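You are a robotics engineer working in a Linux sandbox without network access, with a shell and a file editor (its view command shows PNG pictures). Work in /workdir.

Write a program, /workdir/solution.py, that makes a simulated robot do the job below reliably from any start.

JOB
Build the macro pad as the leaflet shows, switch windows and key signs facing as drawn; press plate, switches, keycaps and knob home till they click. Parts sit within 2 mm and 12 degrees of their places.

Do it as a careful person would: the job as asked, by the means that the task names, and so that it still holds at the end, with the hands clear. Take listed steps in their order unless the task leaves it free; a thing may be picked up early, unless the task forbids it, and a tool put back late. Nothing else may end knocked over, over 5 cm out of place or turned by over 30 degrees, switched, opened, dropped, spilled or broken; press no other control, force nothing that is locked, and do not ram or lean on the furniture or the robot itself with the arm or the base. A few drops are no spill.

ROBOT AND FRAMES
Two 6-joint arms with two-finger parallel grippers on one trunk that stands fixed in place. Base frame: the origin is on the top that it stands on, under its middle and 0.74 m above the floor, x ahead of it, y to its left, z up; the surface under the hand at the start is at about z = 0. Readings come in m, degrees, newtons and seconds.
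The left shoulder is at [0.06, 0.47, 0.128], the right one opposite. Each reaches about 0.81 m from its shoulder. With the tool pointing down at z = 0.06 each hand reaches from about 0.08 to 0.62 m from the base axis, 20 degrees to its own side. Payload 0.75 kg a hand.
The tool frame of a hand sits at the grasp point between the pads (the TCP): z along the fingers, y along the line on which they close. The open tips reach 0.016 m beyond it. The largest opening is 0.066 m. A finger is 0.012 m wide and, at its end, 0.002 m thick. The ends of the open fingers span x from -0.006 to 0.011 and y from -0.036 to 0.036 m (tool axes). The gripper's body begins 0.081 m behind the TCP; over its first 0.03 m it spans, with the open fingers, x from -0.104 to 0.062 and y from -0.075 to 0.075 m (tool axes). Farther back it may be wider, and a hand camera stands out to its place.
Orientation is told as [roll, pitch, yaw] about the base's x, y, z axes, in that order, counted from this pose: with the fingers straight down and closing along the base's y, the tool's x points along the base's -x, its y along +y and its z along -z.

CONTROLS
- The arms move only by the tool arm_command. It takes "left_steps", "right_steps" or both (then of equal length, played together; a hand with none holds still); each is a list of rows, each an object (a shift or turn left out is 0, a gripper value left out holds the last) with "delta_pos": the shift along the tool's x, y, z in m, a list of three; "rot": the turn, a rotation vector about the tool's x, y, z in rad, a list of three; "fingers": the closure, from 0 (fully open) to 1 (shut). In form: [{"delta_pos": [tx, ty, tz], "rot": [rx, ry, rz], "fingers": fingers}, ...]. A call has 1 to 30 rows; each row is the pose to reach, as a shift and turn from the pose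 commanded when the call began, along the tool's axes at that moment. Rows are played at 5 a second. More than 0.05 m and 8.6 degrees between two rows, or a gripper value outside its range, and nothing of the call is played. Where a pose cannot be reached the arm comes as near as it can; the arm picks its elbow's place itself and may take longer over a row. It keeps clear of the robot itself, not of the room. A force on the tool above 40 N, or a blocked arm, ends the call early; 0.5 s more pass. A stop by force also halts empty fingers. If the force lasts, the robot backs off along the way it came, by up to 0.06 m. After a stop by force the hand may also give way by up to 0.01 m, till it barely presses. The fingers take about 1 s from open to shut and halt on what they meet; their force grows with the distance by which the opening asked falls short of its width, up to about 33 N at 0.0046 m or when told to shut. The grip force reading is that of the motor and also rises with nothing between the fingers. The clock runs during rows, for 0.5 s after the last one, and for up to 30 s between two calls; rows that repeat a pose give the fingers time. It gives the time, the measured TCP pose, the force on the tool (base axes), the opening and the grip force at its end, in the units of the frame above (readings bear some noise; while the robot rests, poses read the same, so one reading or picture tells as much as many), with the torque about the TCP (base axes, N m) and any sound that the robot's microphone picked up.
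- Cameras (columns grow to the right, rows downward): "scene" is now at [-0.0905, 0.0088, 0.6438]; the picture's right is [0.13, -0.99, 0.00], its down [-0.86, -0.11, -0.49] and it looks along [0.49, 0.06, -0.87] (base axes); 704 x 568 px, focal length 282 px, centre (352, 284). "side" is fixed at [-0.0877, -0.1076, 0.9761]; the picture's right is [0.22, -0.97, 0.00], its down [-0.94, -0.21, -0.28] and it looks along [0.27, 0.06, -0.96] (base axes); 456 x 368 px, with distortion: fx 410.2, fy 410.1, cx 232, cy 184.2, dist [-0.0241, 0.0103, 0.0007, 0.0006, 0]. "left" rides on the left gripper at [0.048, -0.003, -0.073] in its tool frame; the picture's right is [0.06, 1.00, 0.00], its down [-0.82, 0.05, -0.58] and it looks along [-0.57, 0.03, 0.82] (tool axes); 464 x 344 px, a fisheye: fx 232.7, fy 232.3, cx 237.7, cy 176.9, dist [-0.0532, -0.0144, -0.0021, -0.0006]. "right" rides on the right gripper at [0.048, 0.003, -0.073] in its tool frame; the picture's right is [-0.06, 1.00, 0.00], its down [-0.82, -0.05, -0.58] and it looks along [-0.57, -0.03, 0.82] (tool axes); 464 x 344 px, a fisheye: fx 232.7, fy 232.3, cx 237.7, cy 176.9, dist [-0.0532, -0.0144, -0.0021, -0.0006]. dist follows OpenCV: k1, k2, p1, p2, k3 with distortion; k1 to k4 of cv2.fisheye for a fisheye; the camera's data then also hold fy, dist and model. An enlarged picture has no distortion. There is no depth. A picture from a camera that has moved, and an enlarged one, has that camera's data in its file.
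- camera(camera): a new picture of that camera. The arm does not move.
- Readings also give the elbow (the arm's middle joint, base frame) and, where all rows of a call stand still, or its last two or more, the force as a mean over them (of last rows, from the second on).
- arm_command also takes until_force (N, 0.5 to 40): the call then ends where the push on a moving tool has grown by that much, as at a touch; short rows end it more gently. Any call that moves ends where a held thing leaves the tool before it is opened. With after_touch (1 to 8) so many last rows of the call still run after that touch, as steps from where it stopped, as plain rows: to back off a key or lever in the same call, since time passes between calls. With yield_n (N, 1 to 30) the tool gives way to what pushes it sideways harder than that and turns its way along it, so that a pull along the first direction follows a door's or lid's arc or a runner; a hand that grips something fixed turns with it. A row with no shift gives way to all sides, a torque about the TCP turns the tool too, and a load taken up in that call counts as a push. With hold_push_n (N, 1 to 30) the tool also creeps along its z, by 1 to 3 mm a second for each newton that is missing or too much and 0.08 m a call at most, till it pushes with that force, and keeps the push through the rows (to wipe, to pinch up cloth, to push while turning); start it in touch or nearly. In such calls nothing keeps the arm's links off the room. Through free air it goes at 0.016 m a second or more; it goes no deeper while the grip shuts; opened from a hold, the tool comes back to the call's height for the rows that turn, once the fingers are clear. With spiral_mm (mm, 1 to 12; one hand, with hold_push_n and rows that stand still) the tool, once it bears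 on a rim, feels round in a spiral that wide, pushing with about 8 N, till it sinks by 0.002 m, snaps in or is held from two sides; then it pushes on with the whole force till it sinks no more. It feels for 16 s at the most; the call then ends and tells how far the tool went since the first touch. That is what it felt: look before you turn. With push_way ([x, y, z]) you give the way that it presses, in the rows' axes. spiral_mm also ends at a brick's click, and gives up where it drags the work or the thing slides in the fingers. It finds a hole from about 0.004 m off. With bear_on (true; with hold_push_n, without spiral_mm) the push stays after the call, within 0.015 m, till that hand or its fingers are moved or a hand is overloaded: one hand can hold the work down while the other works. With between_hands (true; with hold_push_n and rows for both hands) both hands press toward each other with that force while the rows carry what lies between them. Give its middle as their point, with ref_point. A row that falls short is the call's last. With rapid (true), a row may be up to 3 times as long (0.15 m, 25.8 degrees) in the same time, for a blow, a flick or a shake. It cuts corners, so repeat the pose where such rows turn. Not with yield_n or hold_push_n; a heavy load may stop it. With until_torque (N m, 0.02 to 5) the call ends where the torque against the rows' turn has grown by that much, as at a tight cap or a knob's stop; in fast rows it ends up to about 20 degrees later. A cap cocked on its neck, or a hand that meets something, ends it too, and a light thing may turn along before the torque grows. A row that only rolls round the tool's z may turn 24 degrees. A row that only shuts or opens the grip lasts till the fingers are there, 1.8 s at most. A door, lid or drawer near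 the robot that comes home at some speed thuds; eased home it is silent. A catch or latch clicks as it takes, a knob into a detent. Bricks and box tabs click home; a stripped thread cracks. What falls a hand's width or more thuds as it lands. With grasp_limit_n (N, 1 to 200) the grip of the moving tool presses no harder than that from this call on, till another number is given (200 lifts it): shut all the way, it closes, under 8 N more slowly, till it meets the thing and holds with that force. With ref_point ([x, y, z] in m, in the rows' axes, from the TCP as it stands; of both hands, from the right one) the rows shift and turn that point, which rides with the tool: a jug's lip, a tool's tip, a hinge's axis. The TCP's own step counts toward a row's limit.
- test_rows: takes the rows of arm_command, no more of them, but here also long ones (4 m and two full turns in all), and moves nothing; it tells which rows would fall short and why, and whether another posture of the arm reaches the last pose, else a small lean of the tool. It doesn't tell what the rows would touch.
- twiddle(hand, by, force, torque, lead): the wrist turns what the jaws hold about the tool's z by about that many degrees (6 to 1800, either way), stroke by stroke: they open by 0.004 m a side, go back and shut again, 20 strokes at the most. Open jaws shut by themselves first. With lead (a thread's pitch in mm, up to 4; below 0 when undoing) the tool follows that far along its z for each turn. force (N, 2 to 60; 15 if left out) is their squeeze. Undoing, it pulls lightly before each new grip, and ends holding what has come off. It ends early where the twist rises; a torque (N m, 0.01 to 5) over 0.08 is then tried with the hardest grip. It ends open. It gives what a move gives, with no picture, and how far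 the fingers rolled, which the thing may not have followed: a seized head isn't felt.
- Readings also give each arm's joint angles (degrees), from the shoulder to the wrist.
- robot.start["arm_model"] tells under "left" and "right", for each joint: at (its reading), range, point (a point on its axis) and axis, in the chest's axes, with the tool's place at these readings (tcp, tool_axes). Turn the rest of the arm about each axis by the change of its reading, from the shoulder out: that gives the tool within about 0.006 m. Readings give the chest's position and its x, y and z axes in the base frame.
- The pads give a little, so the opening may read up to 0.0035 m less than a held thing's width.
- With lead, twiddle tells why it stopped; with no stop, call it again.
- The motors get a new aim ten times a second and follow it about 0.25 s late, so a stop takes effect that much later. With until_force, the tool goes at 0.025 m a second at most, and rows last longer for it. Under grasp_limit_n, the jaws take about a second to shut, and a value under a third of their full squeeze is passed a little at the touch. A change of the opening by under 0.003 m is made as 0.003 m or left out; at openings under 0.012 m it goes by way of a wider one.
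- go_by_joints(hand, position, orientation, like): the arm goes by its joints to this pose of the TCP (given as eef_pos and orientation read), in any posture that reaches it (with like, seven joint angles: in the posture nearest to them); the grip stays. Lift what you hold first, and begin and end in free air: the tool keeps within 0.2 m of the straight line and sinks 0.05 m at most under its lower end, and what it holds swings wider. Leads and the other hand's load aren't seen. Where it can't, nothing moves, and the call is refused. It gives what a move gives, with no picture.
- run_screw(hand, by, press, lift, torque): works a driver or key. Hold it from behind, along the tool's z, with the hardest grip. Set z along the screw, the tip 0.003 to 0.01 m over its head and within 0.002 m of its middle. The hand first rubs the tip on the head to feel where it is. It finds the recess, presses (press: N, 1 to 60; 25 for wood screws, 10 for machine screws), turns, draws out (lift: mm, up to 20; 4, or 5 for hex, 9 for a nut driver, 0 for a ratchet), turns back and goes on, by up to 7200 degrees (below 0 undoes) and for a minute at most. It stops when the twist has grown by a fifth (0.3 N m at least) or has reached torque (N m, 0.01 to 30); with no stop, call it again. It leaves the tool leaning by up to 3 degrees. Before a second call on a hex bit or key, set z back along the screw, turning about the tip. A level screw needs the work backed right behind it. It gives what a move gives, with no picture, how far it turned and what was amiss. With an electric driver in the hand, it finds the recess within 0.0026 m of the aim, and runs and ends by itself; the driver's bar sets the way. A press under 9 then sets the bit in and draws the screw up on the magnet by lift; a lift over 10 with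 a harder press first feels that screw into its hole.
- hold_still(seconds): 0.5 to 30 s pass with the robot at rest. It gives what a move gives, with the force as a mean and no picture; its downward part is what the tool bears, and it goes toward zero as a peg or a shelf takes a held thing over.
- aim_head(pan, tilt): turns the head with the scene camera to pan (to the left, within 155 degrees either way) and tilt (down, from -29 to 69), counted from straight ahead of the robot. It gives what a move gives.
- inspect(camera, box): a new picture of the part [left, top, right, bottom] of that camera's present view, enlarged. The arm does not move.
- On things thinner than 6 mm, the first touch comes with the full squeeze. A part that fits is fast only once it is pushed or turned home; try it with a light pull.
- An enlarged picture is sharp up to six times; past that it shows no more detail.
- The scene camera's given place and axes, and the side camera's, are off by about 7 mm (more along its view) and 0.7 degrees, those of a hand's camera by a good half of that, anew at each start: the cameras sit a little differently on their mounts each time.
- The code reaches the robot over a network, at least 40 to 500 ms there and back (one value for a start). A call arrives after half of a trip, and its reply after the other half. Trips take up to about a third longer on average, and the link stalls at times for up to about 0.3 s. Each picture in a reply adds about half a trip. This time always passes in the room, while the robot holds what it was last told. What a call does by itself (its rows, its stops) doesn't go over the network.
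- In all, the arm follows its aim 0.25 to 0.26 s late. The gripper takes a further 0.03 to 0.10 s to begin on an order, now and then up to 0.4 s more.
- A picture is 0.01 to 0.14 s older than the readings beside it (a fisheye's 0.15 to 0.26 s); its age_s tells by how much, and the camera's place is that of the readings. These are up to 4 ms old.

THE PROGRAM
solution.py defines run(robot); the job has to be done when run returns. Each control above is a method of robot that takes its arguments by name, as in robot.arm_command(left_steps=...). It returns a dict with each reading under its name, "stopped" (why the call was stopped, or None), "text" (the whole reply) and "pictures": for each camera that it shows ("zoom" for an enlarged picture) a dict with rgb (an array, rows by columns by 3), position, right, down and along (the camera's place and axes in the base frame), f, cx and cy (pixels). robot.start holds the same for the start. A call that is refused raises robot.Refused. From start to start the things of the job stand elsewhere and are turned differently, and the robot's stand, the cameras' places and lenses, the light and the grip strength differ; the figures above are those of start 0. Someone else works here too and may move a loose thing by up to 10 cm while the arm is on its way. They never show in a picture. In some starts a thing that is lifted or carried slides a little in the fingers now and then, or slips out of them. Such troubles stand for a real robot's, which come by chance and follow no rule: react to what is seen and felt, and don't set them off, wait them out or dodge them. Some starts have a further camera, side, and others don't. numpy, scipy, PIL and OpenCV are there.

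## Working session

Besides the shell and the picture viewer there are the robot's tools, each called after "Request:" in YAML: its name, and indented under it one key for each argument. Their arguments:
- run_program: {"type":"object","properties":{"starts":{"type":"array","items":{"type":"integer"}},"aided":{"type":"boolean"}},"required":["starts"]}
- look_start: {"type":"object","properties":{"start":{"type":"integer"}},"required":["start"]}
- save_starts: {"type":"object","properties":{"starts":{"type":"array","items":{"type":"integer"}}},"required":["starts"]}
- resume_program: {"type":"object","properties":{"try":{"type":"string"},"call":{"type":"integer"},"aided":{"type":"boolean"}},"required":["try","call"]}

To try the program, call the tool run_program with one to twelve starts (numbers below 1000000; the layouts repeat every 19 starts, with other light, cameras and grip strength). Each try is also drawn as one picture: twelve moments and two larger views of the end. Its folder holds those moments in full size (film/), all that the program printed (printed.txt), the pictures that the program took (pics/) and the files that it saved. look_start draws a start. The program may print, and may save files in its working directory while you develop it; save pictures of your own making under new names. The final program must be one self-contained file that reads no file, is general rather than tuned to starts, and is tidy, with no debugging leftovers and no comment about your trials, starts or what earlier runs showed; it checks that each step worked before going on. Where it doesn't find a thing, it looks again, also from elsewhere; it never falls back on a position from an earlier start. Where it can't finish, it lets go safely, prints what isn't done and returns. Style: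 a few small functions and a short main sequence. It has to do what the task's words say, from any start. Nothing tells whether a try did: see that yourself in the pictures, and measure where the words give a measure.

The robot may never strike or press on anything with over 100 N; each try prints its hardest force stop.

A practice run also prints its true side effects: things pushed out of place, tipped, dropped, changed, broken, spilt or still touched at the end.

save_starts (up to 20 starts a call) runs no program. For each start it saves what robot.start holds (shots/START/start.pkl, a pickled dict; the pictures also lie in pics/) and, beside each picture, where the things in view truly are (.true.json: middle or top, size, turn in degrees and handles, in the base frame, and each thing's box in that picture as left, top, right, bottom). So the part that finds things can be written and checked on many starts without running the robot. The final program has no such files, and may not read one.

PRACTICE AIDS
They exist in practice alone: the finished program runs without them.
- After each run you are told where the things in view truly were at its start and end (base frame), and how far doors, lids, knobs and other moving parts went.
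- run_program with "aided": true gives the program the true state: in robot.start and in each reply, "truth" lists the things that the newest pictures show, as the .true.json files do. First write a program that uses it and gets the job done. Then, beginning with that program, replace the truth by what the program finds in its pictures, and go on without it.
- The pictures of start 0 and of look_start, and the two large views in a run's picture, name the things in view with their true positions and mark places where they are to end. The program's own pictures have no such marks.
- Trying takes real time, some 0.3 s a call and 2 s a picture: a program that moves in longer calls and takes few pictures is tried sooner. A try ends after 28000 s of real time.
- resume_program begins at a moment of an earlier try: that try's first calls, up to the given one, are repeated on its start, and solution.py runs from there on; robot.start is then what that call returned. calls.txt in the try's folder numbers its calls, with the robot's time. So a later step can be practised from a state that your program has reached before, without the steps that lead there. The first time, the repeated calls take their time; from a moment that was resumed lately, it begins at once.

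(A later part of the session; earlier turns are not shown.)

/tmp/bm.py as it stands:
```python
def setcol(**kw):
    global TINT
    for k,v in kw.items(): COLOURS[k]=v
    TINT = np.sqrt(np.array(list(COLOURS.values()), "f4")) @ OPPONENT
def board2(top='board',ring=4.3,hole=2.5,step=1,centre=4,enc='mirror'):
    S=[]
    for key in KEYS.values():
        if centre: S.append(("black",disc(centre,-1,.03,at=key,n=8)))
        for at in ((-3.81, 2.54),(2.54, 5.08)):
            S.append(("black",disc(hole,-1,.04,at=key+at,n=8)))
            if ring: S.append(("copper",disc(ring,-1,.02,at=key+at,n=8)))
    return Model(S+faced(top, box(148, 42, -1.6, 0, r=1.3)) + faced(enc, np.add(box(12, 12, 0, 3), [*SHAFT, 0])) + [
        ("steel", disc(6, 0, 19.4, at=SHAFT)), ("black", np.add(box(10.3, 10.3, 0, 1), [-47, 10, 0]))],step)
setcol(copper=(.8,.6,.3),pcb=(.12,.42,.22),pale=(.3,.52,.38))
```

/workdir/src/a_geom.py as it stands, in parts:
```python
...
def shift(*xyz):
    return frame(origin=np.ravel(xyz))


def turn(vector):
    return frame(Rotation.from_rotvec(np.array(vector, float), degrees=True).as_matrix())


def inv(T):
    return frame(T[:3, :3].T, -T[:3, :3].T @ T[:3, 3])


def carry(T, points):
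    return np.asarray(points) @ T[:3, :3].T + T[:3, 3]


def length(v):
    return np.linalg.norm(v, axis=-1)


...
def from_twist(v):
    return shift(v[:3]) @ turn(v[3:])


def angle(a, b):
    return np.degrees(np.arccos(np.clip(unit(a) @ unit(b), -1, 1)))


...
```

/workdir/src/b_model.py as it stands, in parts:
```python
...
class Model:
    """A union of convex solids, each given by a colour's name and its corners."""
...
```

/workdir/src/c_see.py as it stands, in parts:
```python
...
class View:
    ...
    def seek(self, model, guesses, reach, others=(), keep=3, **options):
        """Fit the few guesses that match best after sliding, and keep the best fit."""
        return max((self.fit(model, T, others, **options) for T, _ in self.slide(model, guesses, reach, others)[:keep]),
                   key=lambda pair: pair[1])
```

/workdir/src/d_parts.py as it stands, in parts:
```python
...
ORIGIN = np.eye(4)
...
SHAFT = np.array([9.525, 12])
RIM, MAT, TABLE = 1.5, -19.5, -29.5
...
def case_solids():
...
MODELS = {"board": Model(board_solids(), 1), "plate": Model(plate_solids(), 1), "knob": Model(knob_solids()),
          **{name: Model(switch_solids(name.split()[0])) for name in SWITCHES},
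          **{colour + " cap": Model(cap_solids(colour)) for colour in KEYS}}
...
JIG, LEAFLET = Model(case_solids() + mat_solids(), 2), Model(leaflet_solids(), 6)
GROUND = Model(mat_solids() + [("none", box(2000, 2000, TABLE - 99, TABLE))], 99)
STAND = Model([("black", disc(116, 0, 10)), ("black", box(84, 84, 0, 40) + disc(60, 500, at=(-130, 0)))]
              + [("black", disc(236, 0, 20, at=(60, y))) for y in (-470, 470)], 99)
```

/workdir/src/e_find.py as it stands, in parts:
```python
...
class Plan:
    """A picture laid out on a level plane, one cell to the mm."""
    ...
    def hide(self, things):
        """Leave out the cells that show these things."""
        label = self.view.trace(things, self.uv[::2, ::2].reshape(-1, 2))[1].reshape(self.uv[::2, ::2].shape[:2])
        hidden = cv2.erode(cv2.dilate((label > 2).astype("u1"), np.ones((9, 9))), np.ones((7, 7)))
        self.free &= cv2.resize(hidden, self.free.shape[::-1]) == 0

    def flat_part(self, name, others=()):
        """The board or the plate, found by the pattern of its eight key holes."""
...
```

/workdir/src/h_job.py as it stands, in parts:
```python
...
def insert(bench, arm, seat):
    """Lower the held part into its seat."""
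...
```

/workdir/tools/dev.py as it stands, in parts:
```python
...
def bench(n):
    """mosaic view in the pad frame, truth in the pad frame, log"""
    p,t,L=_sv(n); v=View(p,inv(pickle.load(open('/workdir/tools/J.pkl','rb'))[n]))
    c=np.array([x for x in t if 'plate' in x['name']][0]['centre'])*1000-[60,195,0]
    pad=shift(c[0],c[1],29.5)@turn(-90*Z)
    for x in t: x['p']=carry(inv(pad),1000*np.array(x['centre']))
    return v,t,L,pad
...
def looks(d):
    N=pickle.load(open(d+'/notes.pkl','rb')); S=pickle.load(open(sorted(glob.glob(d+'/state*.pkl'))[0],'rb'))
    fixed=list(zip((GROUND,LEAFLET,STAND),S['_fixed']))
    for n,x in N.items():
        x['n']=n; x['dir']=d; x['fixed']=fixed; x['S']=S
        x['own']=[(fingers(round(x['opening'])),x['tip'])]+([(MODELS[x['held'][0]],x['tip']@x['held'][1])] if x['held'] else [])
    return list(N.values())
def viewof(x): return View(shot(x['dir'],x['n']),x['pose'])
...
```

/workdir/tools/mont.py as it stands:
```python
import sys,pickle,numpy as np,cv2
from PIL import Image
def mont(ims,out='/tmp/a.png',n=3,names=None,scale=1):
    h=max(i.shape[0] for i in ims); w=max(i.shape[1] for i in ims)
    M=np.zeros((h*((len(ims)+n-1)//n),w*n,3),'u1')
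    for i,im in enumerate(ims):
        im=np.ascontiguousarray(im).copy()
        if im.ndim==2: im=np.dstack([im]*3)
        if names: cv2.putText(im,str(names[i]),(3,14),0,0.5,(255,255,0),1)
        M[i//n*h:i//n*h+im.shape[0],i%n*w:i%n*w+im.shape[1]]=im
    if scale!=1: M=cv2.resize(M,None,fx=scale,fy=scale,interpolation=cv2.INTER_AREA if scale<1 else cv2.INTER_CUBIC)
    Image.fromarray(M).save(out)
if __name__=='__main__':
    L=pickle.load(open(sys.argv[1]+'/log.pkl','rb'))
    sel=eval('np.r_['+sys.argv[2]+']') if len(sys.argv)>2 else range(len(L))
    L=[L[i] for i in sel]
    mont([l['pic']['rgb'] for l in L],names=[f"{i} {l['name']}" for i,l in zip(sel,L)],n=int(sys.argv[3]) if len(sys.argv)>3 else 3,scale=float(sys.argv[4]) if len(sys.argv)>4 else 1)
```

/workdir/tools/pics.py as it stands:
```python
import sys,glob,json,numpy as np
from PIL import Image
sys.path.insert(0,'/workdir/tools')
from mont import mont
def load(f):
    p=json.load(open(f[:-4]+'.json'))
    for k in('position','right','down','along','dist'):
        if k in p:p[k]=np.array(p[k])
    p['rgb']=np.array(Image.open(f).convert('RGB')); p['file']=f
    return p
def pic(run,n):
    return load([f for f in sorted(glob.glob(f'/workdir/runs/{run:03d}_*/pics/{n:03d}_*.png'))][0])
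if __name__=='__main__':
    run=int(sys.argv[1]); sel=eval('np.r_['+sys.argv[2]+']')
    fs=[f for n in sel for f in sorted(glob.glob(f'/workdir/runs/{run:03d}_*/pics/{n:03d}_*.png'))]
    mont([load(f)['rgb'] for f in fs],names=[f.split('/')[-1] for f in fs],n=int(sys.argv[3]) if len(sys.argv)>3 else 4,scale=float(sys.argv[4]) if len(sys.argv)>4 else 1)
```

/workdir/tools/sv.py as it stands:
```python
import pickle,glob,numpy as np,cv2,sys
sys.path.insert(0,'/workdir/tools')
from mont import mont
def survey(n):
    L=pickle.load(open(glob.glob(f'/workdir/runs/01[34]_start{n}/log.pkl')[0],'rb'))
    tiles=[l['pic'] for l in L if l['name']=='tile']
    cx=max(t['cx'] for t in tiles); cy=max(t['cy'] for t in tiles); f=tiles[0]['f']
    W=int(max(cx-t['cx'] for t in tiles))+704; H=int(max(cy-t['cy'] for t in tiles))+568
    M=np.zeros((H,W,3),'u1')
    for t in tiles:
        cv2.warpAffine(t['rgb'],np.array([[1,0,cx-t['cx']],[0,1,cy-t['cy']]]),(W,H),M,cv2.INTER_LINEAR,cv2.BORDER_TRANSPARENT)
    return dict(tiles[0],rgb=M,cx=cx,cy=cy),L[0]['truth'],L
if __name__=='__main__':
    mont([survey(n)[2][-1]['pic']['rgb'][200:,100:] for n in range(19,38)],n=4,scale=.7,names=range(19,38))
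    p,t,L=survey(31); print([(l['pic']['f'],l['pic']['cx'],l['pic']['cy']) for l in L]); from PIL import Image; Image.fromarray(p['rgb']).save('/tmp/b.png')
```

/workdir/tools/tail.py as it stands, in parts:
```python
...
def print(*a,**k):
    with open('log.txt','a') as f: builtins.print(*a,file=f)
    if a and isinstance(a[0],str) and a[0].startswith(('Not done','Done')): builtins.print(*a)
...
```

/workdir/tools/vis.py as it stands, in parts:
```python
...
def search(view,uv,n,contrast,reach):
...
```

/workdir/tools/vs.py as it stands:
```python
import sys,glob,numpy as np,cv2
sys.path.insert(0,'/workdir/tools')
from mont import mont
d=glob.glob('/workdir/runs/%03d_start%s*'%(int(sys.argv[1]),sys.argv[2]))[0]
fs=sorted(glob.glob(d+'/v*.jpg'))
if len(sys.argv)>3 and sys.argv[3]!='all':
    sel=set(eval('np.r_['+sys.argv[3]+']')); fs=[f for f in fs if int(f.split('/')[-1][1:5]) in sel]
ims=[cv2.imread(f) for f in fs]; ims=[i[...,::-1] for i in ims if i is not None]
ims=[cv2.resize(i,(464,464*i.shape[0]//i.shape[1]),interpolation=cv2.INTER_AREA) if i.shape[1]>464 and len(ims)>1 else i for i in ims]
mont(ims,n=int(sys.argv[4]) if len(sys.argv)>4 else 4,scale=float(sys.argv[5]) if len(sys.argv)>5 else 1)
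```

View /tmp/a.png

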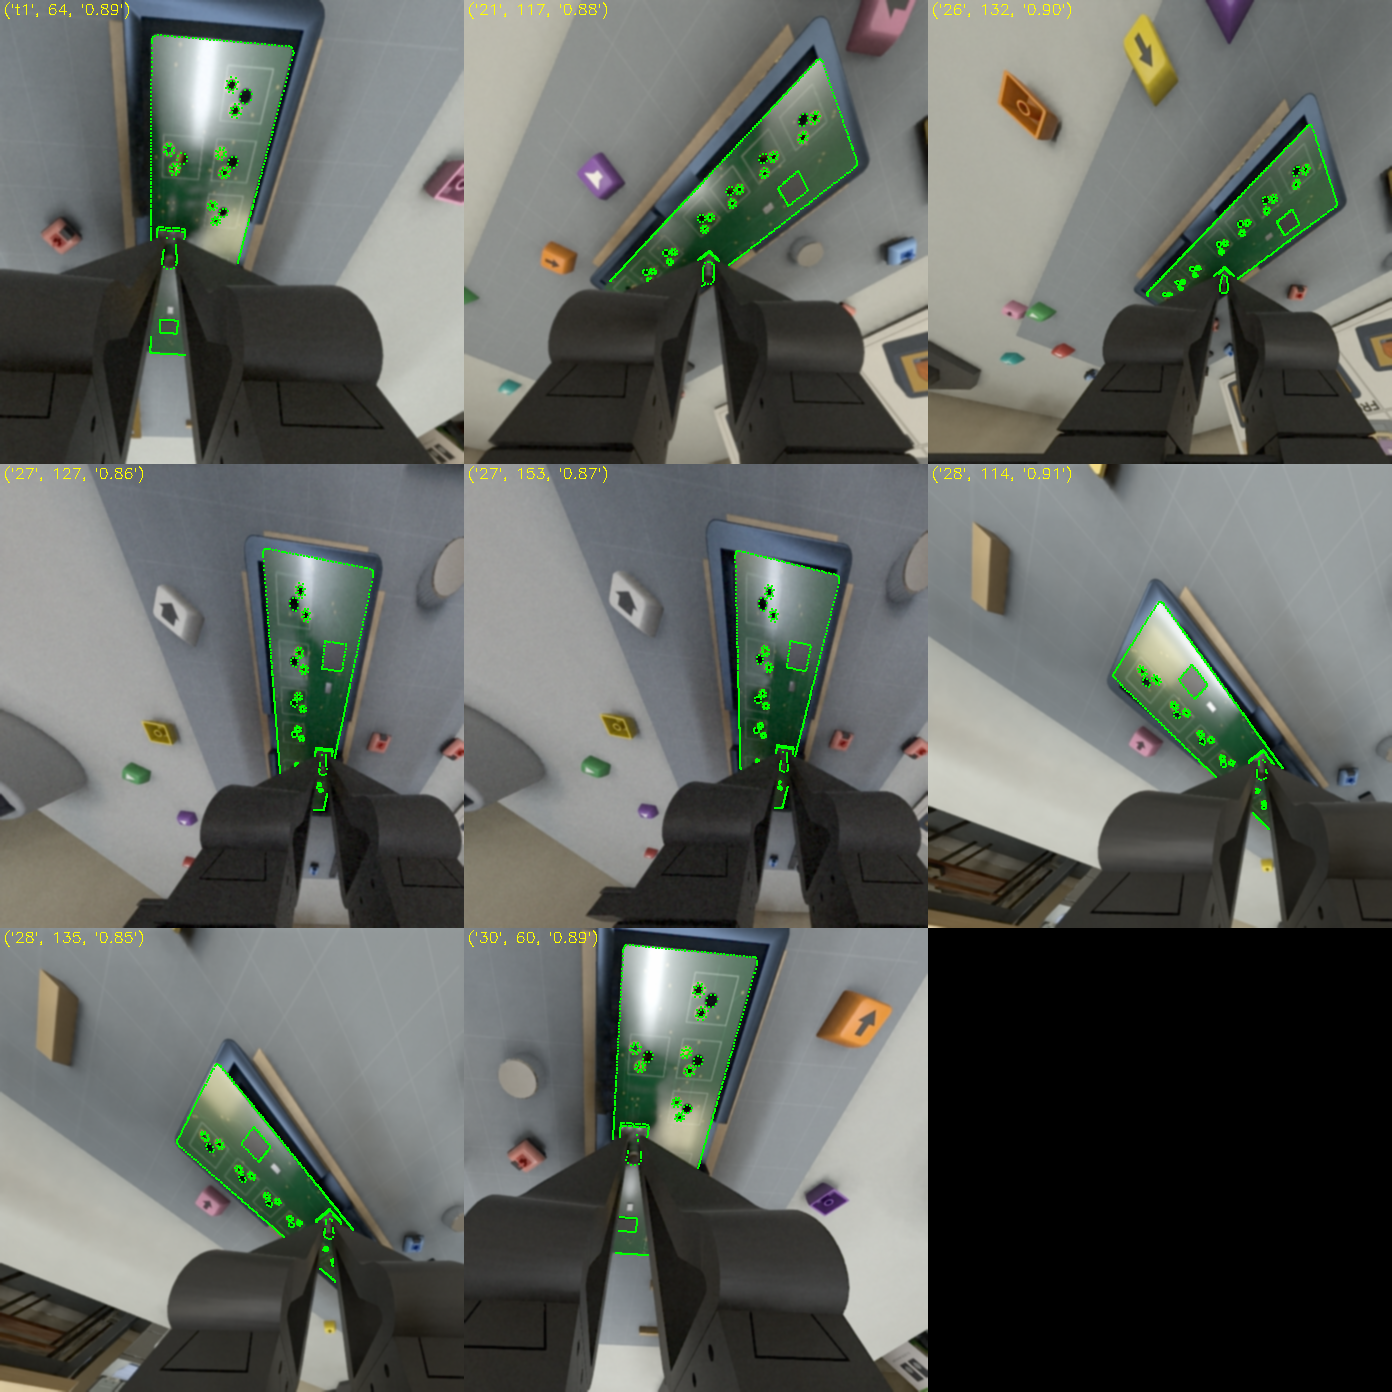

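```bash
cd /workdir && cat > /tmp/b7.py <<'E'
exec(open('tools/dev.py').read()); exec(open('/tmp/bm.py').read())
BT=pickle.load(open('/tmp/bt.pkl','rb')); CASE=Model(case_solids(),1.2)
F={**pickle.load(open('/tmp/flat19.pkl','rb')),**pickle.load(open('/tmp/flat29.pkl','rb'))}
D=[]
for (d,n),(T,s,lab) in sorted(BT.items()):
    x=[x for x in looks(d) if x['n']==n][0]; D.append((d[-2:],n,viewof(x),x['own'][:1]+[(CASE,ORIGIN)],T,lab))
for top in sys.argv[1:]:
    M=MODELS['board']=board2(top,enc='light'); rng=np.random.default_rng(0); bad=[]; S=[]; t0=time.time(); E=[]
    for s,n,v,oth,T,lab in D:
        for k in range(2):
            T0=T@shift(*SHAFT,10)@from_twist(rng.uniform(-1,1,6)*([6,6,5,6,6,4] if lab=='again' else [2,2,3,9,9,6]))@shift(*-SHAFT,-10)
            G=[T0@shift(*SHAFT,10)@turn(a)@shift(*-SHAFT,-10) for a in product((-6,0,6),(-6,0,6),(-4,0,4))]
            T1,q=v.seek(M,G,10,oth,3,reaches=(4,3,2,1.2,.8,.5),slack=(10,8))
            e=length(carry(T1,M.corners)-carry(T,M.corners)).max(); S.append(q); E.append(e)
            if e>2: bad.append((s,n,round(e,1),round(q,2)))
    print(top,'hand',np.percentile(S,[0,10,50]),'err',np.percentile(E,[50,90]),bad,'%.1fs'%((time.time()-t0)/len(S)),flush=True)
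    R=[]
    for n in range(19,38):
        v,t,L,pad=bench(n); P=Plan(v,(-350,450),(-310,220),MAT+5); P.hide([(GROUND,ORIGIN),(LEAFLET,F[n][0]),(STAND,inv(pad)),(MODELS['plate'],F[n][1][1][1])])
        b=P.flat_part('board'); x=[x for x in t if 'board' in x['name']][0]
        R.append('%d:%.2f d%.0f t%+.0f'%(n,b.score,length((b.middle-x['p'])[:2]),angle(b.pose[:3,2],Z)-x['tilt']))
    print(top,*R,sep='  ',flush=True)
E
export OMP_NUM_THREADS=1; python3 /tmp/b7.py pcb > /tmp/o0 & python3 /tmp/b7.py mirror > /tmp/o1; wait; cat /tmp/o0 /tmp/o1
```

```text
pcb hand [0.57 0.76 0.84] err [0.03 0.09] [('22', 308, np.float64(33.9), np.float64(0.61)), ('28', 95, np.float64(5.7), np.float64(0.57)), ('28', 109, np.float64(7.2), np.float64(0.67)), ('28', 109, np.float64(18.1), np.float64(0.7))] 0.7s
pcb  19:0.80 d0 t+1  20:0.70 d4 t-2  21:0.89 d1 t+0  22:0.87 d0 t+1  23:0.78 d1 t+0  24:0.66 d0 t+0  25:0.87 d2 t-0  26:0.80 d0 t+1  27:0.87 d0 t+0  28:0.85 d1 t+2  29:0.89 d1 t+1  30:0.84 d1 t-0  31:0.84 d1 t+0  32:0.76 d3 t-1  33:0.52 d6 t-4  34:0.89 d1 t+0  35:0.73 d6 t-1  36:0.66 d3 t-0  37:0.83 d1 t-0
mirror hand [0.59 0.76 0.85] err [0.21 3.21] [('21', 117, np.float64(12.8), np.float64(0.59)), ('21', 117, np.float64(3.6), np.float64(0.75)), ('26', 132, np.float64(3.3), np.float64(0.79)), ('26', 132, np.float64(3.1), np.float64(0.78)), ('28', 114, np.float64(9.6), np.float64(0.71)), ('28', 114, np.float64(4.1), np.float64(0.75)), ('28', 135, np.float64(6.4), np.float64(0.64)), ('28', 135, np.float64(15.7), np.float64(0.62))] 0.7s
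mirror  19:0.83 d0 t+1  20:0.82 d2 t+1  21:0.79 d1 t+2  22:0.80 d2 t+1  23:0.80 d2 t+0  24:0.81 d1 t+1  25:0.75 d5 t-0  26:0.80 d1 t+1  27:0.69 d9 t-11  28:0.84 d0 t+2  29:0.87 d0 t+1  30:0.79 d0 t-0  31:0.83 d1 t+2  32:0.81 d1 t+1  33:0.88 d1 t+2  34:0.79 d4 t+0  35:0.81 d2 t+1  36:0.80 d0 t+1  37:0.60 d4 t-2
```

```bash
cd /workdir && sed -i 's/T1,q=v.seek(M,G,10,oth,3,reaches=(4,3,2,1.2,.8,.5),slack=(10,8))/T1,q=v.seek(M,G,10,oth,6,reaches=(5,4,3,2,1.2,.8,.5),slack=(10,8))/; s/for k in range(2)/for k in range(4)/' /tmp/b7.py; export OMP_NUM_THREADS=1; python3 /tmp/b7.py pcb > /tmp/o0 & python3 /tmp/b7.py pale > /tmp/o1; wait; cat /tmp/o0 /tmp/o1 | sed 's/np.float64//g'; grep -n "" runs/030_start21/log.txt | sed -n '55,80p' | cut -c1-170; python3 tools/vs.py 30 21 135:150 3
```

```text
pcb hand [0.47 0.76 0.84] err [0.03 0.1 ] [('22', 308, (34.4), (0.61)), ('26', 120, (5.4), (0.47)), ('27', 110, (3.8), (0.66)), ('28', 109, (10.5), (0.65)), ('28', 109, (6.4), (0.61)), ('28', 109, (21.5), (0.74)), ('28', 109, (7.0), (0.67))] 1.1s
pcb  19:0.80 d0 t+1  20:0.70 d4 t-2  21:0.89 d1 t+0  22:0.87 d0 t+1  23:0.78 d1 t+0  24:0.66 d0 t+0  25:0.87 d2 t-0  26:0.80 d0 t+1  27:0.87 d0 t+0  28:0.85 d1 t+2  29:0.89 d1 t+1  30:0.84 d1 t-0  31:0.84 d1 t+0  32:0.76 d3 t-1  33:0.52 d6 t-4  34:0.89 d1 t+0  35:0.73 d6 t-1  36:0.66 d3 t-0  37:0.83 d1 t-0
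pale hand [0.51 0.8  0.84] err [0.07 0.71] [('22', 308, (34.0), (0.61)), ('26', 120, (18.6), (0.51)), ('27', 110, (4.0), (0.68)), ('28', 109, (7.0), (0.69)), ('28', 109, (7.0), (0.69)), ('28', 109, (21.7), (0.75)), ('28', 109, (7.2), (0.69))] 1.1s
pale  19:0.85 d0 t+1  20:0.80 d1 t+0  21:0.84 d1 t+1  22:0.79 d0 t+1  23:0.80 d1 t+0  24:0.71 d0 t+0  25:0.86 d2 t-0  26:0.80 d0 t+1  27:0.86 d1 t-0  28:0.81 d0 t+2  29:0.88 d1 t+1  30:0.83 d1 t-0  31:0.80 d0 t+1  32:0.77 d3 t-1  33:0.58 d3 t-9  34:0.82 d2 t+0  35:0.74 d6 t-1  36:0.72 d0 t+1  37:0.80 d0 t+0
55:    147 held [ 0.29  0.24 -0.05 -0.19  0.32  0.23] 0.63 w 48.8
56:    148 pad [ 21.13   5.13 -15.44   0.05] 0.15
57:    149 pad [ 20.61   5.41 -15.5    0.09] 0.18
58:plate: the pad is not seen
59:=== step 1 plate attempt 1 call 149
60:plate: there is no free spot for it
61:=== step 1 plate attempt 2 call 150
62:plate: there is no free spot for it
63:=== step 1 plate attempt 3 call 151
64:plate: there is no free spot for it
65:=== step 1 plate attempt 4 call 151
66:plate: there is no free spot for it
67:=== step 1 plate attempt 5 call 151
68:plate: there is no free spot for it
69:=== step 1 plate attempt 6 call 151
70:plate: there is no free spot for it
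71:=== step 1 plate attempt 7 call 151
72:plate: there is no free spot for it
73:Not done 1 the plate could not be fitted
```

View /tmp/a.png

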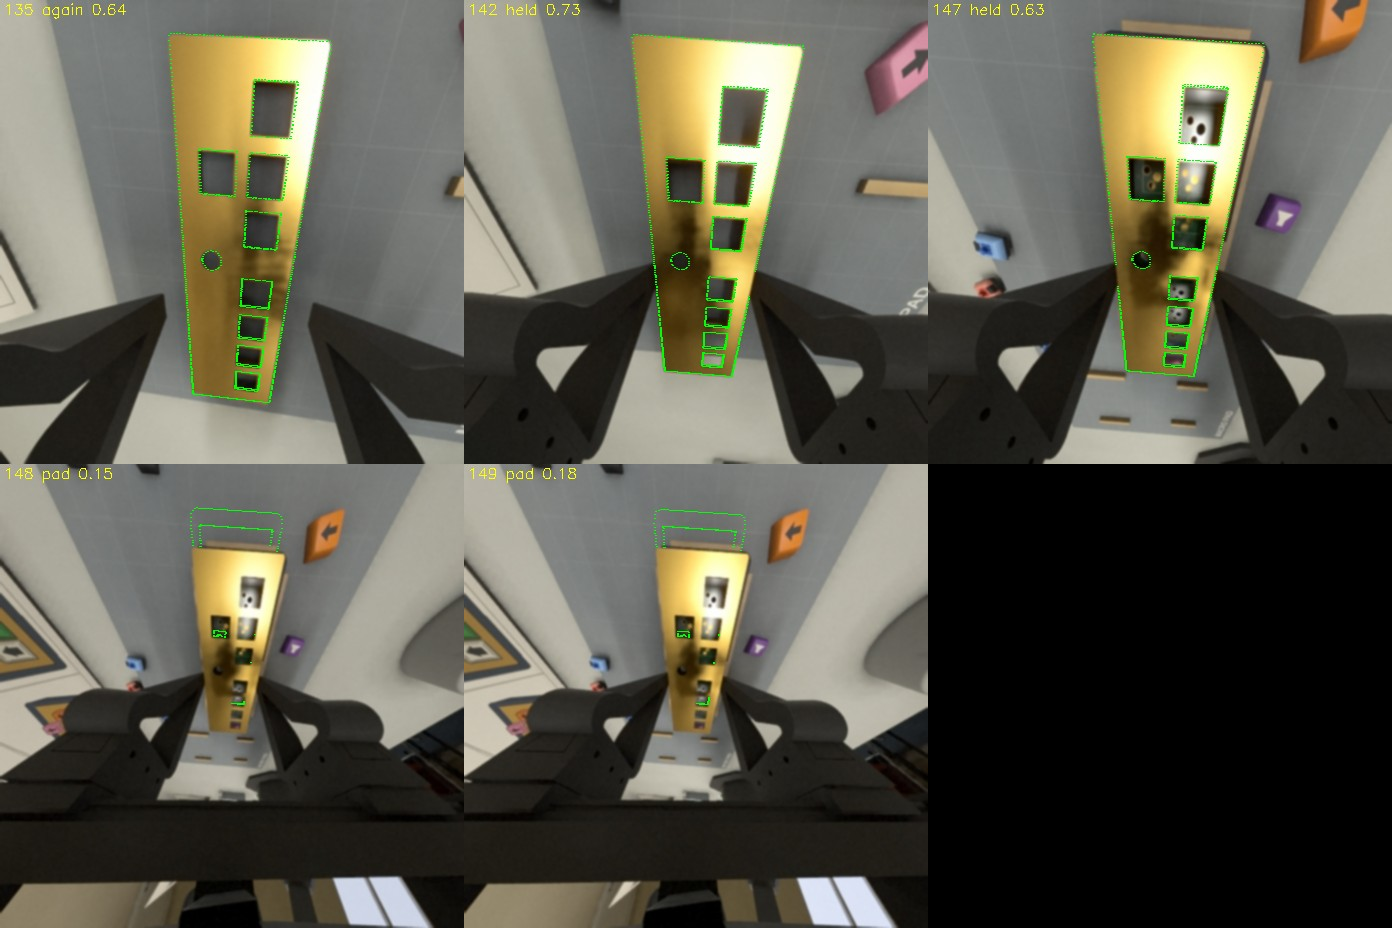

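```bash
cd /workdir && for s in 26 27 30; do echo "#### $s"; grep -B6 -A0 "do not hold\|fingers' way" runs/030_start$s/log.txt | grep -v "^survey" | cut -c1-190 | sed 's/  */ /g'; done | grep -v "settled\|^--" | head -90
```

```text
#### 26
 423 grip 31 left lean 34 in part 0
 430 again [ 0.07 -0.92 1.75 -3.35 0.33 -0.12] 0.66 t31
 430 grip 24 left lean 31 in part 0
 miss [ 0.55 0.65 -0.76] [-4.4 3.4 0. ]
 436 bad opening tip [-5.55 84.21 12.86] F [-0.1 -0.6 -3. ] w 2.6 t 857 
red switch: the fingers do not hold it
 592 grip 32 right lean 33 in part 12
 598 again [ 0.77 -0.13 0.36 -0.8 -0.17 0.11] 0.70 t31
 598 grip 43 right lean 31 in part 0
 604 again [-0.72 -0.27 0.09 0.8 -0.02 -0.05] 0.60 t31
 607 blocked tip [ 2.55 84.49 -9.14] F [ 3.4 3. -0.2] w 23.4 t 1135 stopped in row 3 (right hand): F; the commanded po
blue switch: something is in the fingers' way
 797 grip 16 left lean 35 in part 0
 804 again [-0. -1.25 2.12 -4.33 -0.5 -0.13] 0.57 t31
 804 grip 10 left lean 31 in part 0
 miss [-0.09 0.55 -0.82] [-1.8 2.2 1. ]
 818 bad opening tip [ 1.3 82.75 13.62] F [-0.1 0. -2.4] w 0.0 t 1496 
blue switch: the fingers do not hold it
 877 grip 19 left lean 31 in part 0
 884 again [-0.56 2.26 0.43 1.32 0.41 0.2 ] 0.67 t30
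 884 grip 10 left lean 30 in part 0
 miss [-0.43 0.31 -2.07] [-3.2 3.2 1. ]
 892 bad opening tip [34.41 84.83 14.93] F [ 0.7 -0.1 -2.7] w 2.6 t 1673 
blue switch: the fingers do not hold it
#### 27
 261 grip 6 left lean 1 in part 0
 268 again [-0.47 -0.57 2.83 -0.71 -0.34 -0.06] 0.81 t1
 268 grip 1 left lean 1 in part 0
 miss [ 0.11 -0.65 -1.03] [ 1.6 -1.8 1.5]
 274 bad opening tip [ 1.07 124.89 12.76] F [ 0.6 0.2 -3.4] w 2.5 t 406 
red switch: the fingers do not hold it
 404 grip 6 left lean 2 in part 0
 411 again [ 0.13 -0.38 2.07 1.24 -0.68 -0.4 ] 0.94 t1
 411 grip 1 left lean 1 in part 0
 miss [-0.04 0.94 -2.2 ] [ 1.3 -1.3 2.1]
 427 bad opening tip [ 2.11 80.44 18.07] F [ 0.7 0. -2.9] w 2.5 t 626 
red switch: the fingers do not hold it
 864 grip 16 left lean 34 in part 0
 871 again [ 0.08 1.77 -1.15 3.4 -1.51 0.12] 0.60 t30
 871 grip 9 left lean 30 in part 0
 miss [ 0.7 -0.48 -0.32] [-3.6 2.9 1. ]
 887 bad opening tip [ 1.35 81.16 14.3 ] F [-0.1 0.5 -2.6] w 2.5 t 1291 
blue switch: the fingers do not hold it
#### 30
 1206 left scan [-60. 83. -11.] purple cap 0.66 [-60. 84. -11.] t106;
 1206 grip 184 left lean 40 in part 66
 1212 again [-0.44 -2.44 1.34 -3.95 -0.16 -3.07] 0.39 t110
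 1212 grip 180 left lean 44 in part 66
 1221 blocked tip [-61.31 85.23 -12.21] F [-3.1 3. -1.1] w 25.5 t 2382 stopped in row 3 (left hand): F; the commanded pos
purple cap: something is in the fingers' way
```

```bash
cd /workdir && cat > /tmp/v2.py <<'E'
import sys,glob,cv2
sys.path.insert(0,'/workdir/tools')
from mont import mont
ims=[];names=[]
for a in sys.argv[3:]:
    r,s,*ns=a.split(':')
    for n in ns:
        for f in sorted(glob.glob('/workdir/runs/%03d_start%s/v%04d*.jpg'%(int(r),s,int(n)))): ims.append(cv2.resize(cv2.imread(f)[...,::-1],(464,464))); names.append(' '*30+s)
mont(ims,n=int(sys.argv[1]),scale=float(sys.argv[2]),names=names)
E
python3 /tmp/v2.py 4 .8 30:26:430:604:804:884 30:27:268:411:871 30:30:1212; grep -A12 "^    26[18] grip 6\|^    404 grip" runs/030_start27/log.txt | cut -c1-200
```

```text
    261 grip 6 left lean 1 in part 0
    268 again [-0.47 -0.57  2.83 -0.71 -0.34 -0.06] 0.81 t1
    268 grip 1 left lean 1 in part 0
      settled 1 [ 0.25  0.12 -0.35 -0.2   0.11  0.02]
    miss [ 0.11 -0.65 -1.03] [ 1.6 -1.8  1.5]
    274 bad opening tip [  1.07 124.89  12.76] F [ 0.6  0.2 -3.4] w 2.5 t 406 
red switch: the fingers do not hold it
=== step 2 red switch attempt 1 call 274
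    281 pad [ 0.35 -2.27  1.43  0.03] 0.68
    281 seated [-0.46  1.2   0.32  0.21  0.13 -0.26] off 1.4 0.42 clicks 0
    285 left scan [  1. 125. -14.] red switch 0.69 [ -2. 129.  -9.] t33;
    285 grip 20 left lean 27 in part 6
    292 again [-1.73  0.93 -0.24  1.83  1.73  0.22] 0.65 t31
--
    404 grip 6 left lean 2 in part 0
    411 again [ 0.13 -0.38  2.07  1.24 -0.68 -0.4 ] 0.94 t1
    411 grip 1 left lean 1 in part 0
      settled 6 [-0.69  0.69 -0.88 -0.24 -0.17  0.01]
    miss [-0.04  0.94 -2.2 ] [ 1.3 -1.3  2.1]
    427 bad opening tip [ 2.11 80.44 18.07] F [ 0.7  0.  -2.9] w 2.5 t 626 
red switch: the fingers do not hold it
=== step 4 red switch attempt 1 call 427
    434 pad [-0.79 -0.33  0.38 -0.03] 0.70
    434 seated [ 0.8   0.53  1.18 -0.03 -0.05  0.02] off 1.5 0.37 clicks 0
    438 left scan [  2.  80. -14.] red switch 0.72 [  2.  80. -10.] t1;
    438 grip 3 left lean 1 in part 0
    441 again [ 0.21  0.3   1.9   0.11  0.68 -0.3 ] 0.92 t0
```

View /tmp/a.png

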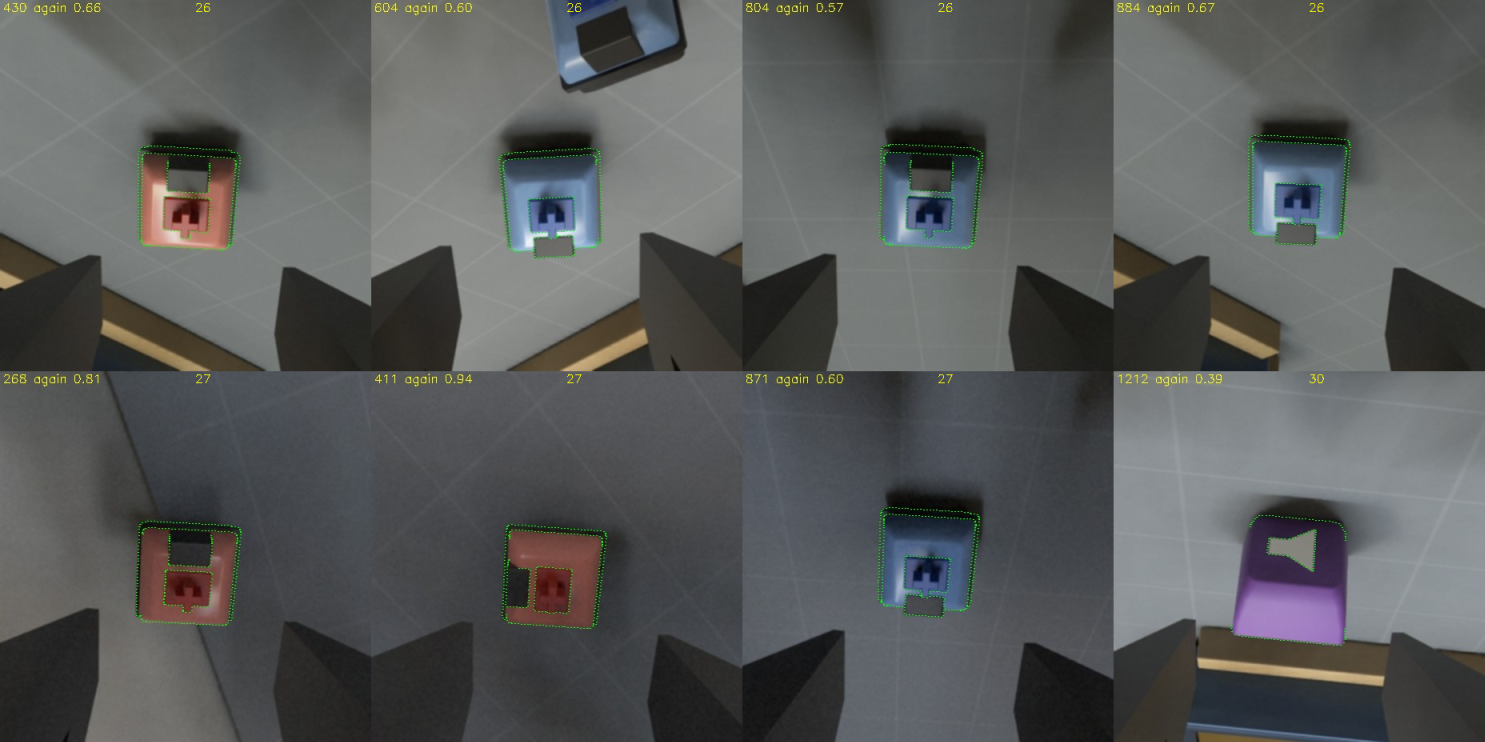

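```bash
cd /workdir && cat > /tmp/g1.py <<'E'
import re,sys,glob,numpy as np
np.set_printoptions(precision=2,suppress=True,linewidth=170)
vec=lambda l:np.array(re.search(r'\[(.*?)\]',l)[1].split(),float)
R={}
for d in sorted(glob.glob('/workdir/runs/%03d_start*'%int(sys.argv[1]))):
    try: L=open(d+'/log.txt').read().split('\n')
    except OSError: continue
    miss=None
    for l in L:
        w=l.split()
        if l.startswith('=== step'): name=l.split('attempt')[0].split()[-1]
        elif len(w)>2 and w[1]=='again': ag=vec(l); t=int(w[-1][1:])
        elif len(w)>2 and w[1]=='grip': lean=int(w[-1])
        elif w and w[0]=='miss' and l.count('[')==2: miss=vec(l)
        elif miss is not None and len(w)>2 and w[1] in('held','bad'):
            h=vec(l) if w[1]=='held' else np.full(6,np.nan); op=float(re.search(r' w (\S+)',l)[1])
            R.setdefault(name,[]).append([int(d[-2:]),int(w[0]),t,lean,ag[2],miss[2],*h[:3],op]); miss=None
for k in sys.argv[2:]:
    A=np.array(R[k]); print(k,'start call tilt lean again_dz miss_z held_xyz opening'); print(A[np.argsort(A[:,5])].round(1))
E
python3 /tmp/g1.py 30 switch cap | sed 's/  */ /g'
```

```text
switch start call tilt lean again_dz miss_z held_xyz opening
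[[ 26. 402. 89. 48. -0.2 -3.2 0.2 0.2 -0.8 14.4]
 [ 26. 636. 32. 18. 0. -2.5 0.5 0.4 -1.2 13.9]
 [ 27. 427. 1. 0. 2.1 -2.2 nan nan nan 2.5]
 [ 26. 892. 30. 0. 0.4 -2.1 nan nan nan 2.6]
 [ 27. 621. 0. 0. 1.6 -1. 0.2 -0.4 0.3 14.4]
 [ 30. 445. 105. 72. -0. -1. -0.7 -0.2 -0. 14.4]
 [ 27. 274. 1. 0. 2.8 -1. nan nan nan 2.5]
 [ 27. 448. 0. 0. 1.9 -0.9 -0.2 -0.2 -0.5 14.4]
 [ 26. 849. 105. 66. -0.2 -0.9 0.2 1.1 -0.2 14.4]
 [ 27. 740. 105. 66. -2. -0.8 -0.1 -0.3 -0.8 14.4]
 [ 26. 818. 31. 0. 2.1 -0.8 nan nan nan 0. ]
 [ 26. 436. 31. 0. 1.8 -0.8 nan nan nan 2.6]
 [ 27. 383. 73. 36. 0.5 -0.7 -0.7 0.4 -1.2 14.4]
 [ 26. 919. 31. 0. -0.1 -0.7 0. 0.5 -0.9 13.6]
 [ 26. 778. 90. 72. -0.1 -0.6 0.2 -0.8 -0.2 14.4]
 [ 30. 593. 31. 0. -0.3 -0.6 0.1 0.6 -0.7 13.9]
 [ 27. 665. 0. 0. 0.1 -0.6 1. -0.2 -1.4 14. ]
 [ 26. 506. 0. 0. 3.9 -0.5 0.4 -0.2 -1. 14.4]
 [ 27. 299. 31. 6. -0.2 -0.4 0.3 -0.5 -0.4 14. ]
 [ 27. 956. 31. 0. -1.7 -0.4 0.2 -0.6 -0.4 14. ]
 [ 30. 132. 1. 0. 1.6 -0.4 0.2 0.3 -0.1 14.4]
 [ 27. 887. 30. 0. -1.2 -0.3 nan nan nan 2.5]
 [ 30. 481. 31. 0. -1.2 -0.3 1.2 0.3 -0.3 13.9]
 [ 30. 561. 106. 66. 0.4 -0.2 0.2 -0.5 -0.3 14.4]
 [ 27. 912. 123. 84. 1.5 -0.2 0.2 0.2 -1.6 14.4]
 [ 27. 844. 104. 66. -2.4 -0.2 0.4 0.3 -0.3 14.4]
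 [ 27. 808. 121. 144. -0.1 -0.2 -0.2 0. 0.4 14.4]
 [ 30. 210. 1. 0. 2.2 -0.1 -0.2 0.8 -0.7 14. ]
 [ 27. 564. 31. 0. 0.2 -0.1 -0.4 -0.2 -0.6 13.7]
 [ 26. 343. 31. 0. 0.7 0. -2. -0.1 -1. 13.7]
 [ 30. 388. 0. 0. 0.7 0.1 0. -0.2 -0.4 14.1]
 [ 27. 337. 1. 0. 2.3 0.1 0.4 0.2 -1. 14.4]
 [ 27. 531. 124. 84. 1.1 0.1 0.7 -0.2 -0.6 14.4]
 [ 26. 706. 31. 0. -0.8 0.2 -0.1 -0.3 -1.3 13.9]
 [ 27. 497. 122. 126. 1.1 0.2 0.1 -0.4 0.3 14.4]
 [ 26. 461. 31. 0. 0.3 0.2 0.2 0.1 -0.4 14. ]
 [ 26. 205. 0. 0. 2. 0.3 -0. 0.2 0.1 14.4]
 [ 30. 167. 1. 0. 2.4 0.4 -2. 0.2 -0.3 14.6]
 [ 30. 264. 1. 0. 1.6 0.5 -0.4 -0.1 -0.4 14. ]
 [ 27. 774. 31. 0. 1.5 0.8 -0.2 0.6 0.5 14.4]
 [ 26. 304. 105. 72. -0.8 0.8 0.8 0.2 -0.4 14.4]
 [ 26. 557. 73. 36. 0.6 1. -1. 0.2 -0.2 14.4]
 [ 30. 323. 0. 0. 2.8 1.3 0. -0.1 -0.4 14.1]
 [ 26. 243. 1. 0. 1.8 2.1 0.7 -0. -0.6 14.2]
 [ 26. 672. 73. 72. 0.4 2.7 -0.1 1. -0.5 14.4]]
cap start call tilt lean again_dz miss_z held_xyz opening
[[ 27. 1363. 2. 0. 0.9 -1.7 -0.3 -0.2 -0.5 15.8]
 [ 27. 1025. 1. 12. 2.4 -1.7 -0. 0.3 -1.5 15.5]
 [ 27. 1454. 1. 0. 1.2 -1.7 0.3 -0.4 -1. 16.6]
 [ 30. 1408. 1. 0. 1.7 -1. 0.3 0.1 -1.2 16.4]
 [ 26. 1065. 1. 0. 2. -0.7 0. 0.4 -0.2 15.8]
 [ 27. 1507. 179. 150. -2.5 -0.6 0.2 0.6 1.2 16.6]
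 [ 26. 1499. 3. 0. 0.5 -0.6 0. 0.4 0.4 16.4]
 [ 27. 1292. 179. 150. -0.7 -0.5 0.1 0.2 -0.1 16.9]
 [ 26. 1390. 108. 72. -0.5 -0.4 -0.2 -0.1 -0.2 16.8]
 [ 26. 1179. 1. 6. 1.4 -0.2 -0.3 -0.2 0.3 16.6]
 [ 30. 1060. 0. 24. 3.2 -0.2 0.2 0.1 -2.3 16.2]
 [ 27. 1413. 1. 0. -0.4 -0.2 -0.4 0.4 -0.1 16.6]
 [ 27. 989. 1. 0. 2.3 -0.2 -0.8 -0.2 -1.5 16.6]
 [ 30. 1095. 2. 0. 0.4 -0.1 0.1 -0.2 -0.4 16.5]
 [ 26. 1276. 1. 0. 3.4 -0.1 -0.2 0.1 -1.2 16.6]
 [ 30. 1189. 179. 144. -1.3 0. 0.2 -0.2 0.2 16.9]
 [ 26. 969. 1. 18. 1.2 0. -0.4 -0.2 -0.9 16.4]
 [ 26. 1318. 2. 0. 0.4 0. -0.2 -0. -0.3 16.6]
 [ 26. 1241. 2. 0. 1. 0.1 -0.1 -0. -0.2 16.6]
 [ 27. 1117. 1. 0. 0.6 0.1 0. -0.2 0.2 16.6]
 [ 27. 1327. 110. 66. -0.9 0.1 -1.7 -0.2 -1.2 16.9]
 [ 26. 1117. 0. 12. 1.8 0.2 -0.1 -0.3 -1.6 16.6]
 [ 30. 1464. 2. 0. 2.8 0.3 0.3 0.3 -1.4 16.2]
 [ 27. 1538. 109. 66. 1.5 0.3 -1.8 -0. -1. 16.6]
 [ 30. 1269. 1. 0. 1. 0.4 0.8 0.2 -0.6 16.5]
 [ 30. 1375. 1. 0. 0.9 0.4 -0. 0.3 -0.1 16.5]
 [ 30. 1314. 1. 0. 2.8 0.5 -0.5 0.2 -1. 16.5]
 [ 27. 1085. 2. 0. -0.3 0.5 -0.4 -0.2 -1. 16.6]
 [ 27. 1233. 0. 0. -1. 0.5 -0.1 -0.4 -0.6 16.6]
 [ 27. 1566. 2. 0. 0.9 0.5 0.2 -0.1 -0.1 16.6]
 [ 30. 1150. 1. 0. 2.5 0.5 -0.2 0.2 -0.9 16.5]
 [ 26. 1467. 2. 12. 2.3 0.6 -0.2 0.2 -0.5 16.6]
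 [ 26. 1351. 180. 150. -0.3 0.6 -0. 0.2 -0.1 16.9]
 [ 30. 993. 5. 24. 3. 0.7 -1.2 -0. -1.6 16.4]
 [ 30. 1242. 107. 78. -0.4 0.7 -0.2 -0.3 0. 16.7]
 [ 26. 1421. 1. 0. 2.3 1.1 0.2 0.1 -1.1 16.6]
 [ 30. 1023. 1. 0. 1.4 1.2 0.2 0.1 -0.2 16.5]
 [ 27. 1172. 1. 0. 2.1 1.4 0.1 -0.4 -0.1 16.6]]
```

```bash
cd /workdir && awk '/== step 9 .* attempt 1/,/== step 9 .* attempt 2/' runs/030_start26/log.txt | cut -c1-200 | sed 's/  */ /g' | head -20; awk '/== step 10 .* attempt 0/,/== step 11/' runs/030_start26/log.txt | cut -c1-330 | sed 's/  */ /g' | awk '/REFUSED/{n++; if(n>2) next} {print}' | head -50; grep -h REFUSED runs/030_start27/log.txt runs/030_start30/log.txt | cut -c1-330
```

```text
=== step 9 blue switch attempt 1 call 739
 746 right scan [171. 94. -6.] blue switch 0.80 [171. 94. -6.] t90;
 746 grip 176 right lean 30 in part 60
 752 again [-1.52 -2.49 -0.13 1. 0.23 0.1 ] 0.46 t91
 752 grip 171 right lean 31 in part 60
blue switch: the hand does not get there
=== step 9 blue switch attempt 2 call 758
=== step 10 white cap attempt 0 call 934
 944 right scan [ 168. -238. -24.] white cap 0.65 [ 171. -237. -23.] t4; knob 0.54 [ 171. -237. -20.] t90;
 944 grip 24 left lean 9 in part 6
 953 again [ 0.42 2.97 0.45 4.59 -1.78 -0.04] 0.71 t0
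 953 grip 64 right lean 18 in part 18
 962 again [-0.38 -3.15 1.25 -1.23 -0.13 -0.06] 0.78 t1
 962 grip 56 right lean 18 in part 18
 settled 1 [ 0.19 0.16 0.73 -0.12 0.1 0.37]
 miss [-0.18 -0.64 0.03] [0.1 0.3 0.9]
 969 held [-0.38 -0.15 -0.94 0.61 0.13 -0.62] 0.65 w 16.4
 976 held [-0.11 0.22 1.58 0.62 -0.34 0. ] 0.60 w 16.4
 977 pad [-0.39 -1.53 -0.33 0.07] 0.84
 settled 4 [ 0.09 0.13 -0.81 0.04 0.18 0.02]
 986 reach tip [-63.97 -8.89 13.03] F [-2.7 -6.6 -0.4] w 16.4 t 1824 stopped in row 4 (right hand): F; the commanded po
 part off [-1.41 0.7 6.37 0.25 0.55 -0.13]
 987 spiral tip [-61.97 -9.72 9.93] F [ 0.6 -1.6 9.3] w 16.4 t 1842 the right tool went since the first touch: [-0.0006, -0.0012, -0.0002]
 part off [ 0.58 -0.14 3.25 0.64 1.93 -0.22]
 989 held [ 0.04 -1.08 -0.07 -4.01 -0.02 90.07] 0.51 w 16.4
 990 pad [ 0.31 -0.45 -0.57 0. ] 0.82
 REFUSED 991 go_by_joints it found no way there; nothing moved [0.2712913052406576, 0.09912740376526745, 0.0662047760922844] [1.1358016935041397, 23.863401220754163, 177.60243696803477]
 REFUSED 993 go_by_joints it found no way there; nothing moved [0.268728476156364, 0.0986753285619592, 0.05649610738782685] [2.726907341322248, 24.231014601695474, 179.00106742923427]
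white cap: the hand does not get there
=== step 10 white cap attempt 1 call 1002
 1004 set down [ 0. 80. -19.46 0. -0. -0. ] tilt 0 [10. 10. 10. 10. 10. 10. 10. 10. 10. 10.]
white cap: stopped in row 12 (right hand): the force on the tool changed by as much as was asked; the commanded pose now lies on the row's line, as far along as the tool got
=== step 10 white cap attempt 2 call 1012
 1013 set down [ 0. 80. -19.46 0. -0. 45. ] tilt 0 [10. 10. 10. 10. 10. 10. 10. 10. 10. 10.]
white cap: the hand does not get there
=== step 10 white cap attempt 3 call 1033
 1034 set down [ -0. 80. -19.46 0. -0. 90. ] tilt 0 [10. 10. 10. 10. 10. 10. 10. 10. 10. 10.]
 settled 1 [ 0.32 0.16 0.2 0.16 0.16 -0.04]
 1041 landed tip [ -1.16 81.81 -12.5 ] F [-4.1 -4.9 -0.6] w 16.6 t 1910 stopped in row 4 (right hand): F; the commanded po
 miss [ 2.82 0.96 -6.03]
 1053 left scan [ -0. 80. -14.] white cap 0.75 [ 1. 82. -13.] t5;
 1053 grip 3 left lean 5 in part 0
 1056 again [ 0.09 -2.09 1.96 -5.05 0.98 -0.1 ] 0.72 t1
 1056 grip 1 left lean 1 in part 0
 settled 2 [-0.36 -0.06 -1.14 0.02 -0.35 0.02]
 miss [-0.21 -0.11 -0.7 ] [-0.6 -0.5 1.3]
 1065 held [ 0.01 0.42 -0.15 -0.11 0.13 0.63] 0.75 w 15.8
 1071 held [ 0.02 -0.08 0.11 -0. 0.05 0.08] 0.76 w 15.8
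 1072 pad [ 0.77 -0.12 1.31 0.02] 0.78
 settled 5 [-0.14 -0.27 -0.37 -0.11 0.08 -0. ]
 1083 reach tip [-62.06 -10.4 10.5 ] F [-0.9 0.2 2.8] w 15.8 t 1974 stopped in row 3 (left hand): F; the commanded pos
 part off [-0.11 -0.45 1.75 -0.19 0.1 -0.04]
 1084 push tip [-62.46 -10.75 10.27] F [ 4.2 -3.2 14. ] w 15.8 t 1977 
 part off [-0.46 -0.76 1.53 0.79 -1.22 0.01]
 1088 pad [-0.28 -0.36 -0.42 0.07] 0.81
 1088 seated [ 0.13 -0.37 0.66 -0.33 0.08 -0.63] off 0.8 0.92 clicks 0
 settled 1 [-0.52 -0.01 -0.58 0.1 0.1 0.03]
   REFUSED 847 go_by_joints it found no way there; nothing moved [0.3500587938643205, 0.04333492280058113, 0.16781551486265345] [-2.2995967908628367, -41.01392113121072, 90.19276909787199]
   REFUSED 1330 go_by_joints it found no way there; nothing moved [0.3356966281980525, 0.04748132971899247, 0.16804261757794245] [-0.2564371257675843, 43.228003683981186, -134.09039797464268]
   REFUSED 1509 go_by_joints it found no way there; nothing moved [0.341307263943839, 0.039801181605595676, 0.16727281163571656] [6.408856095181828, 40.77629020934744, -128.8208090129468]
   REFUSED 596 go_by_joints it found no way there; nothing moved [0.24400807538809627, -0.047228861115553515, 0.11083252564691197] [1.742191563866449, -0.18246822646739067, -176.95181365703726]
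   REFUSED 598 go_by_joints it found no way there; nothing moved [0.24105528182329025, -0.047091577938797514, 0.10692342024313316] [0.6534190022491793, 0.1410331452389401, -178.24196189732123]
```

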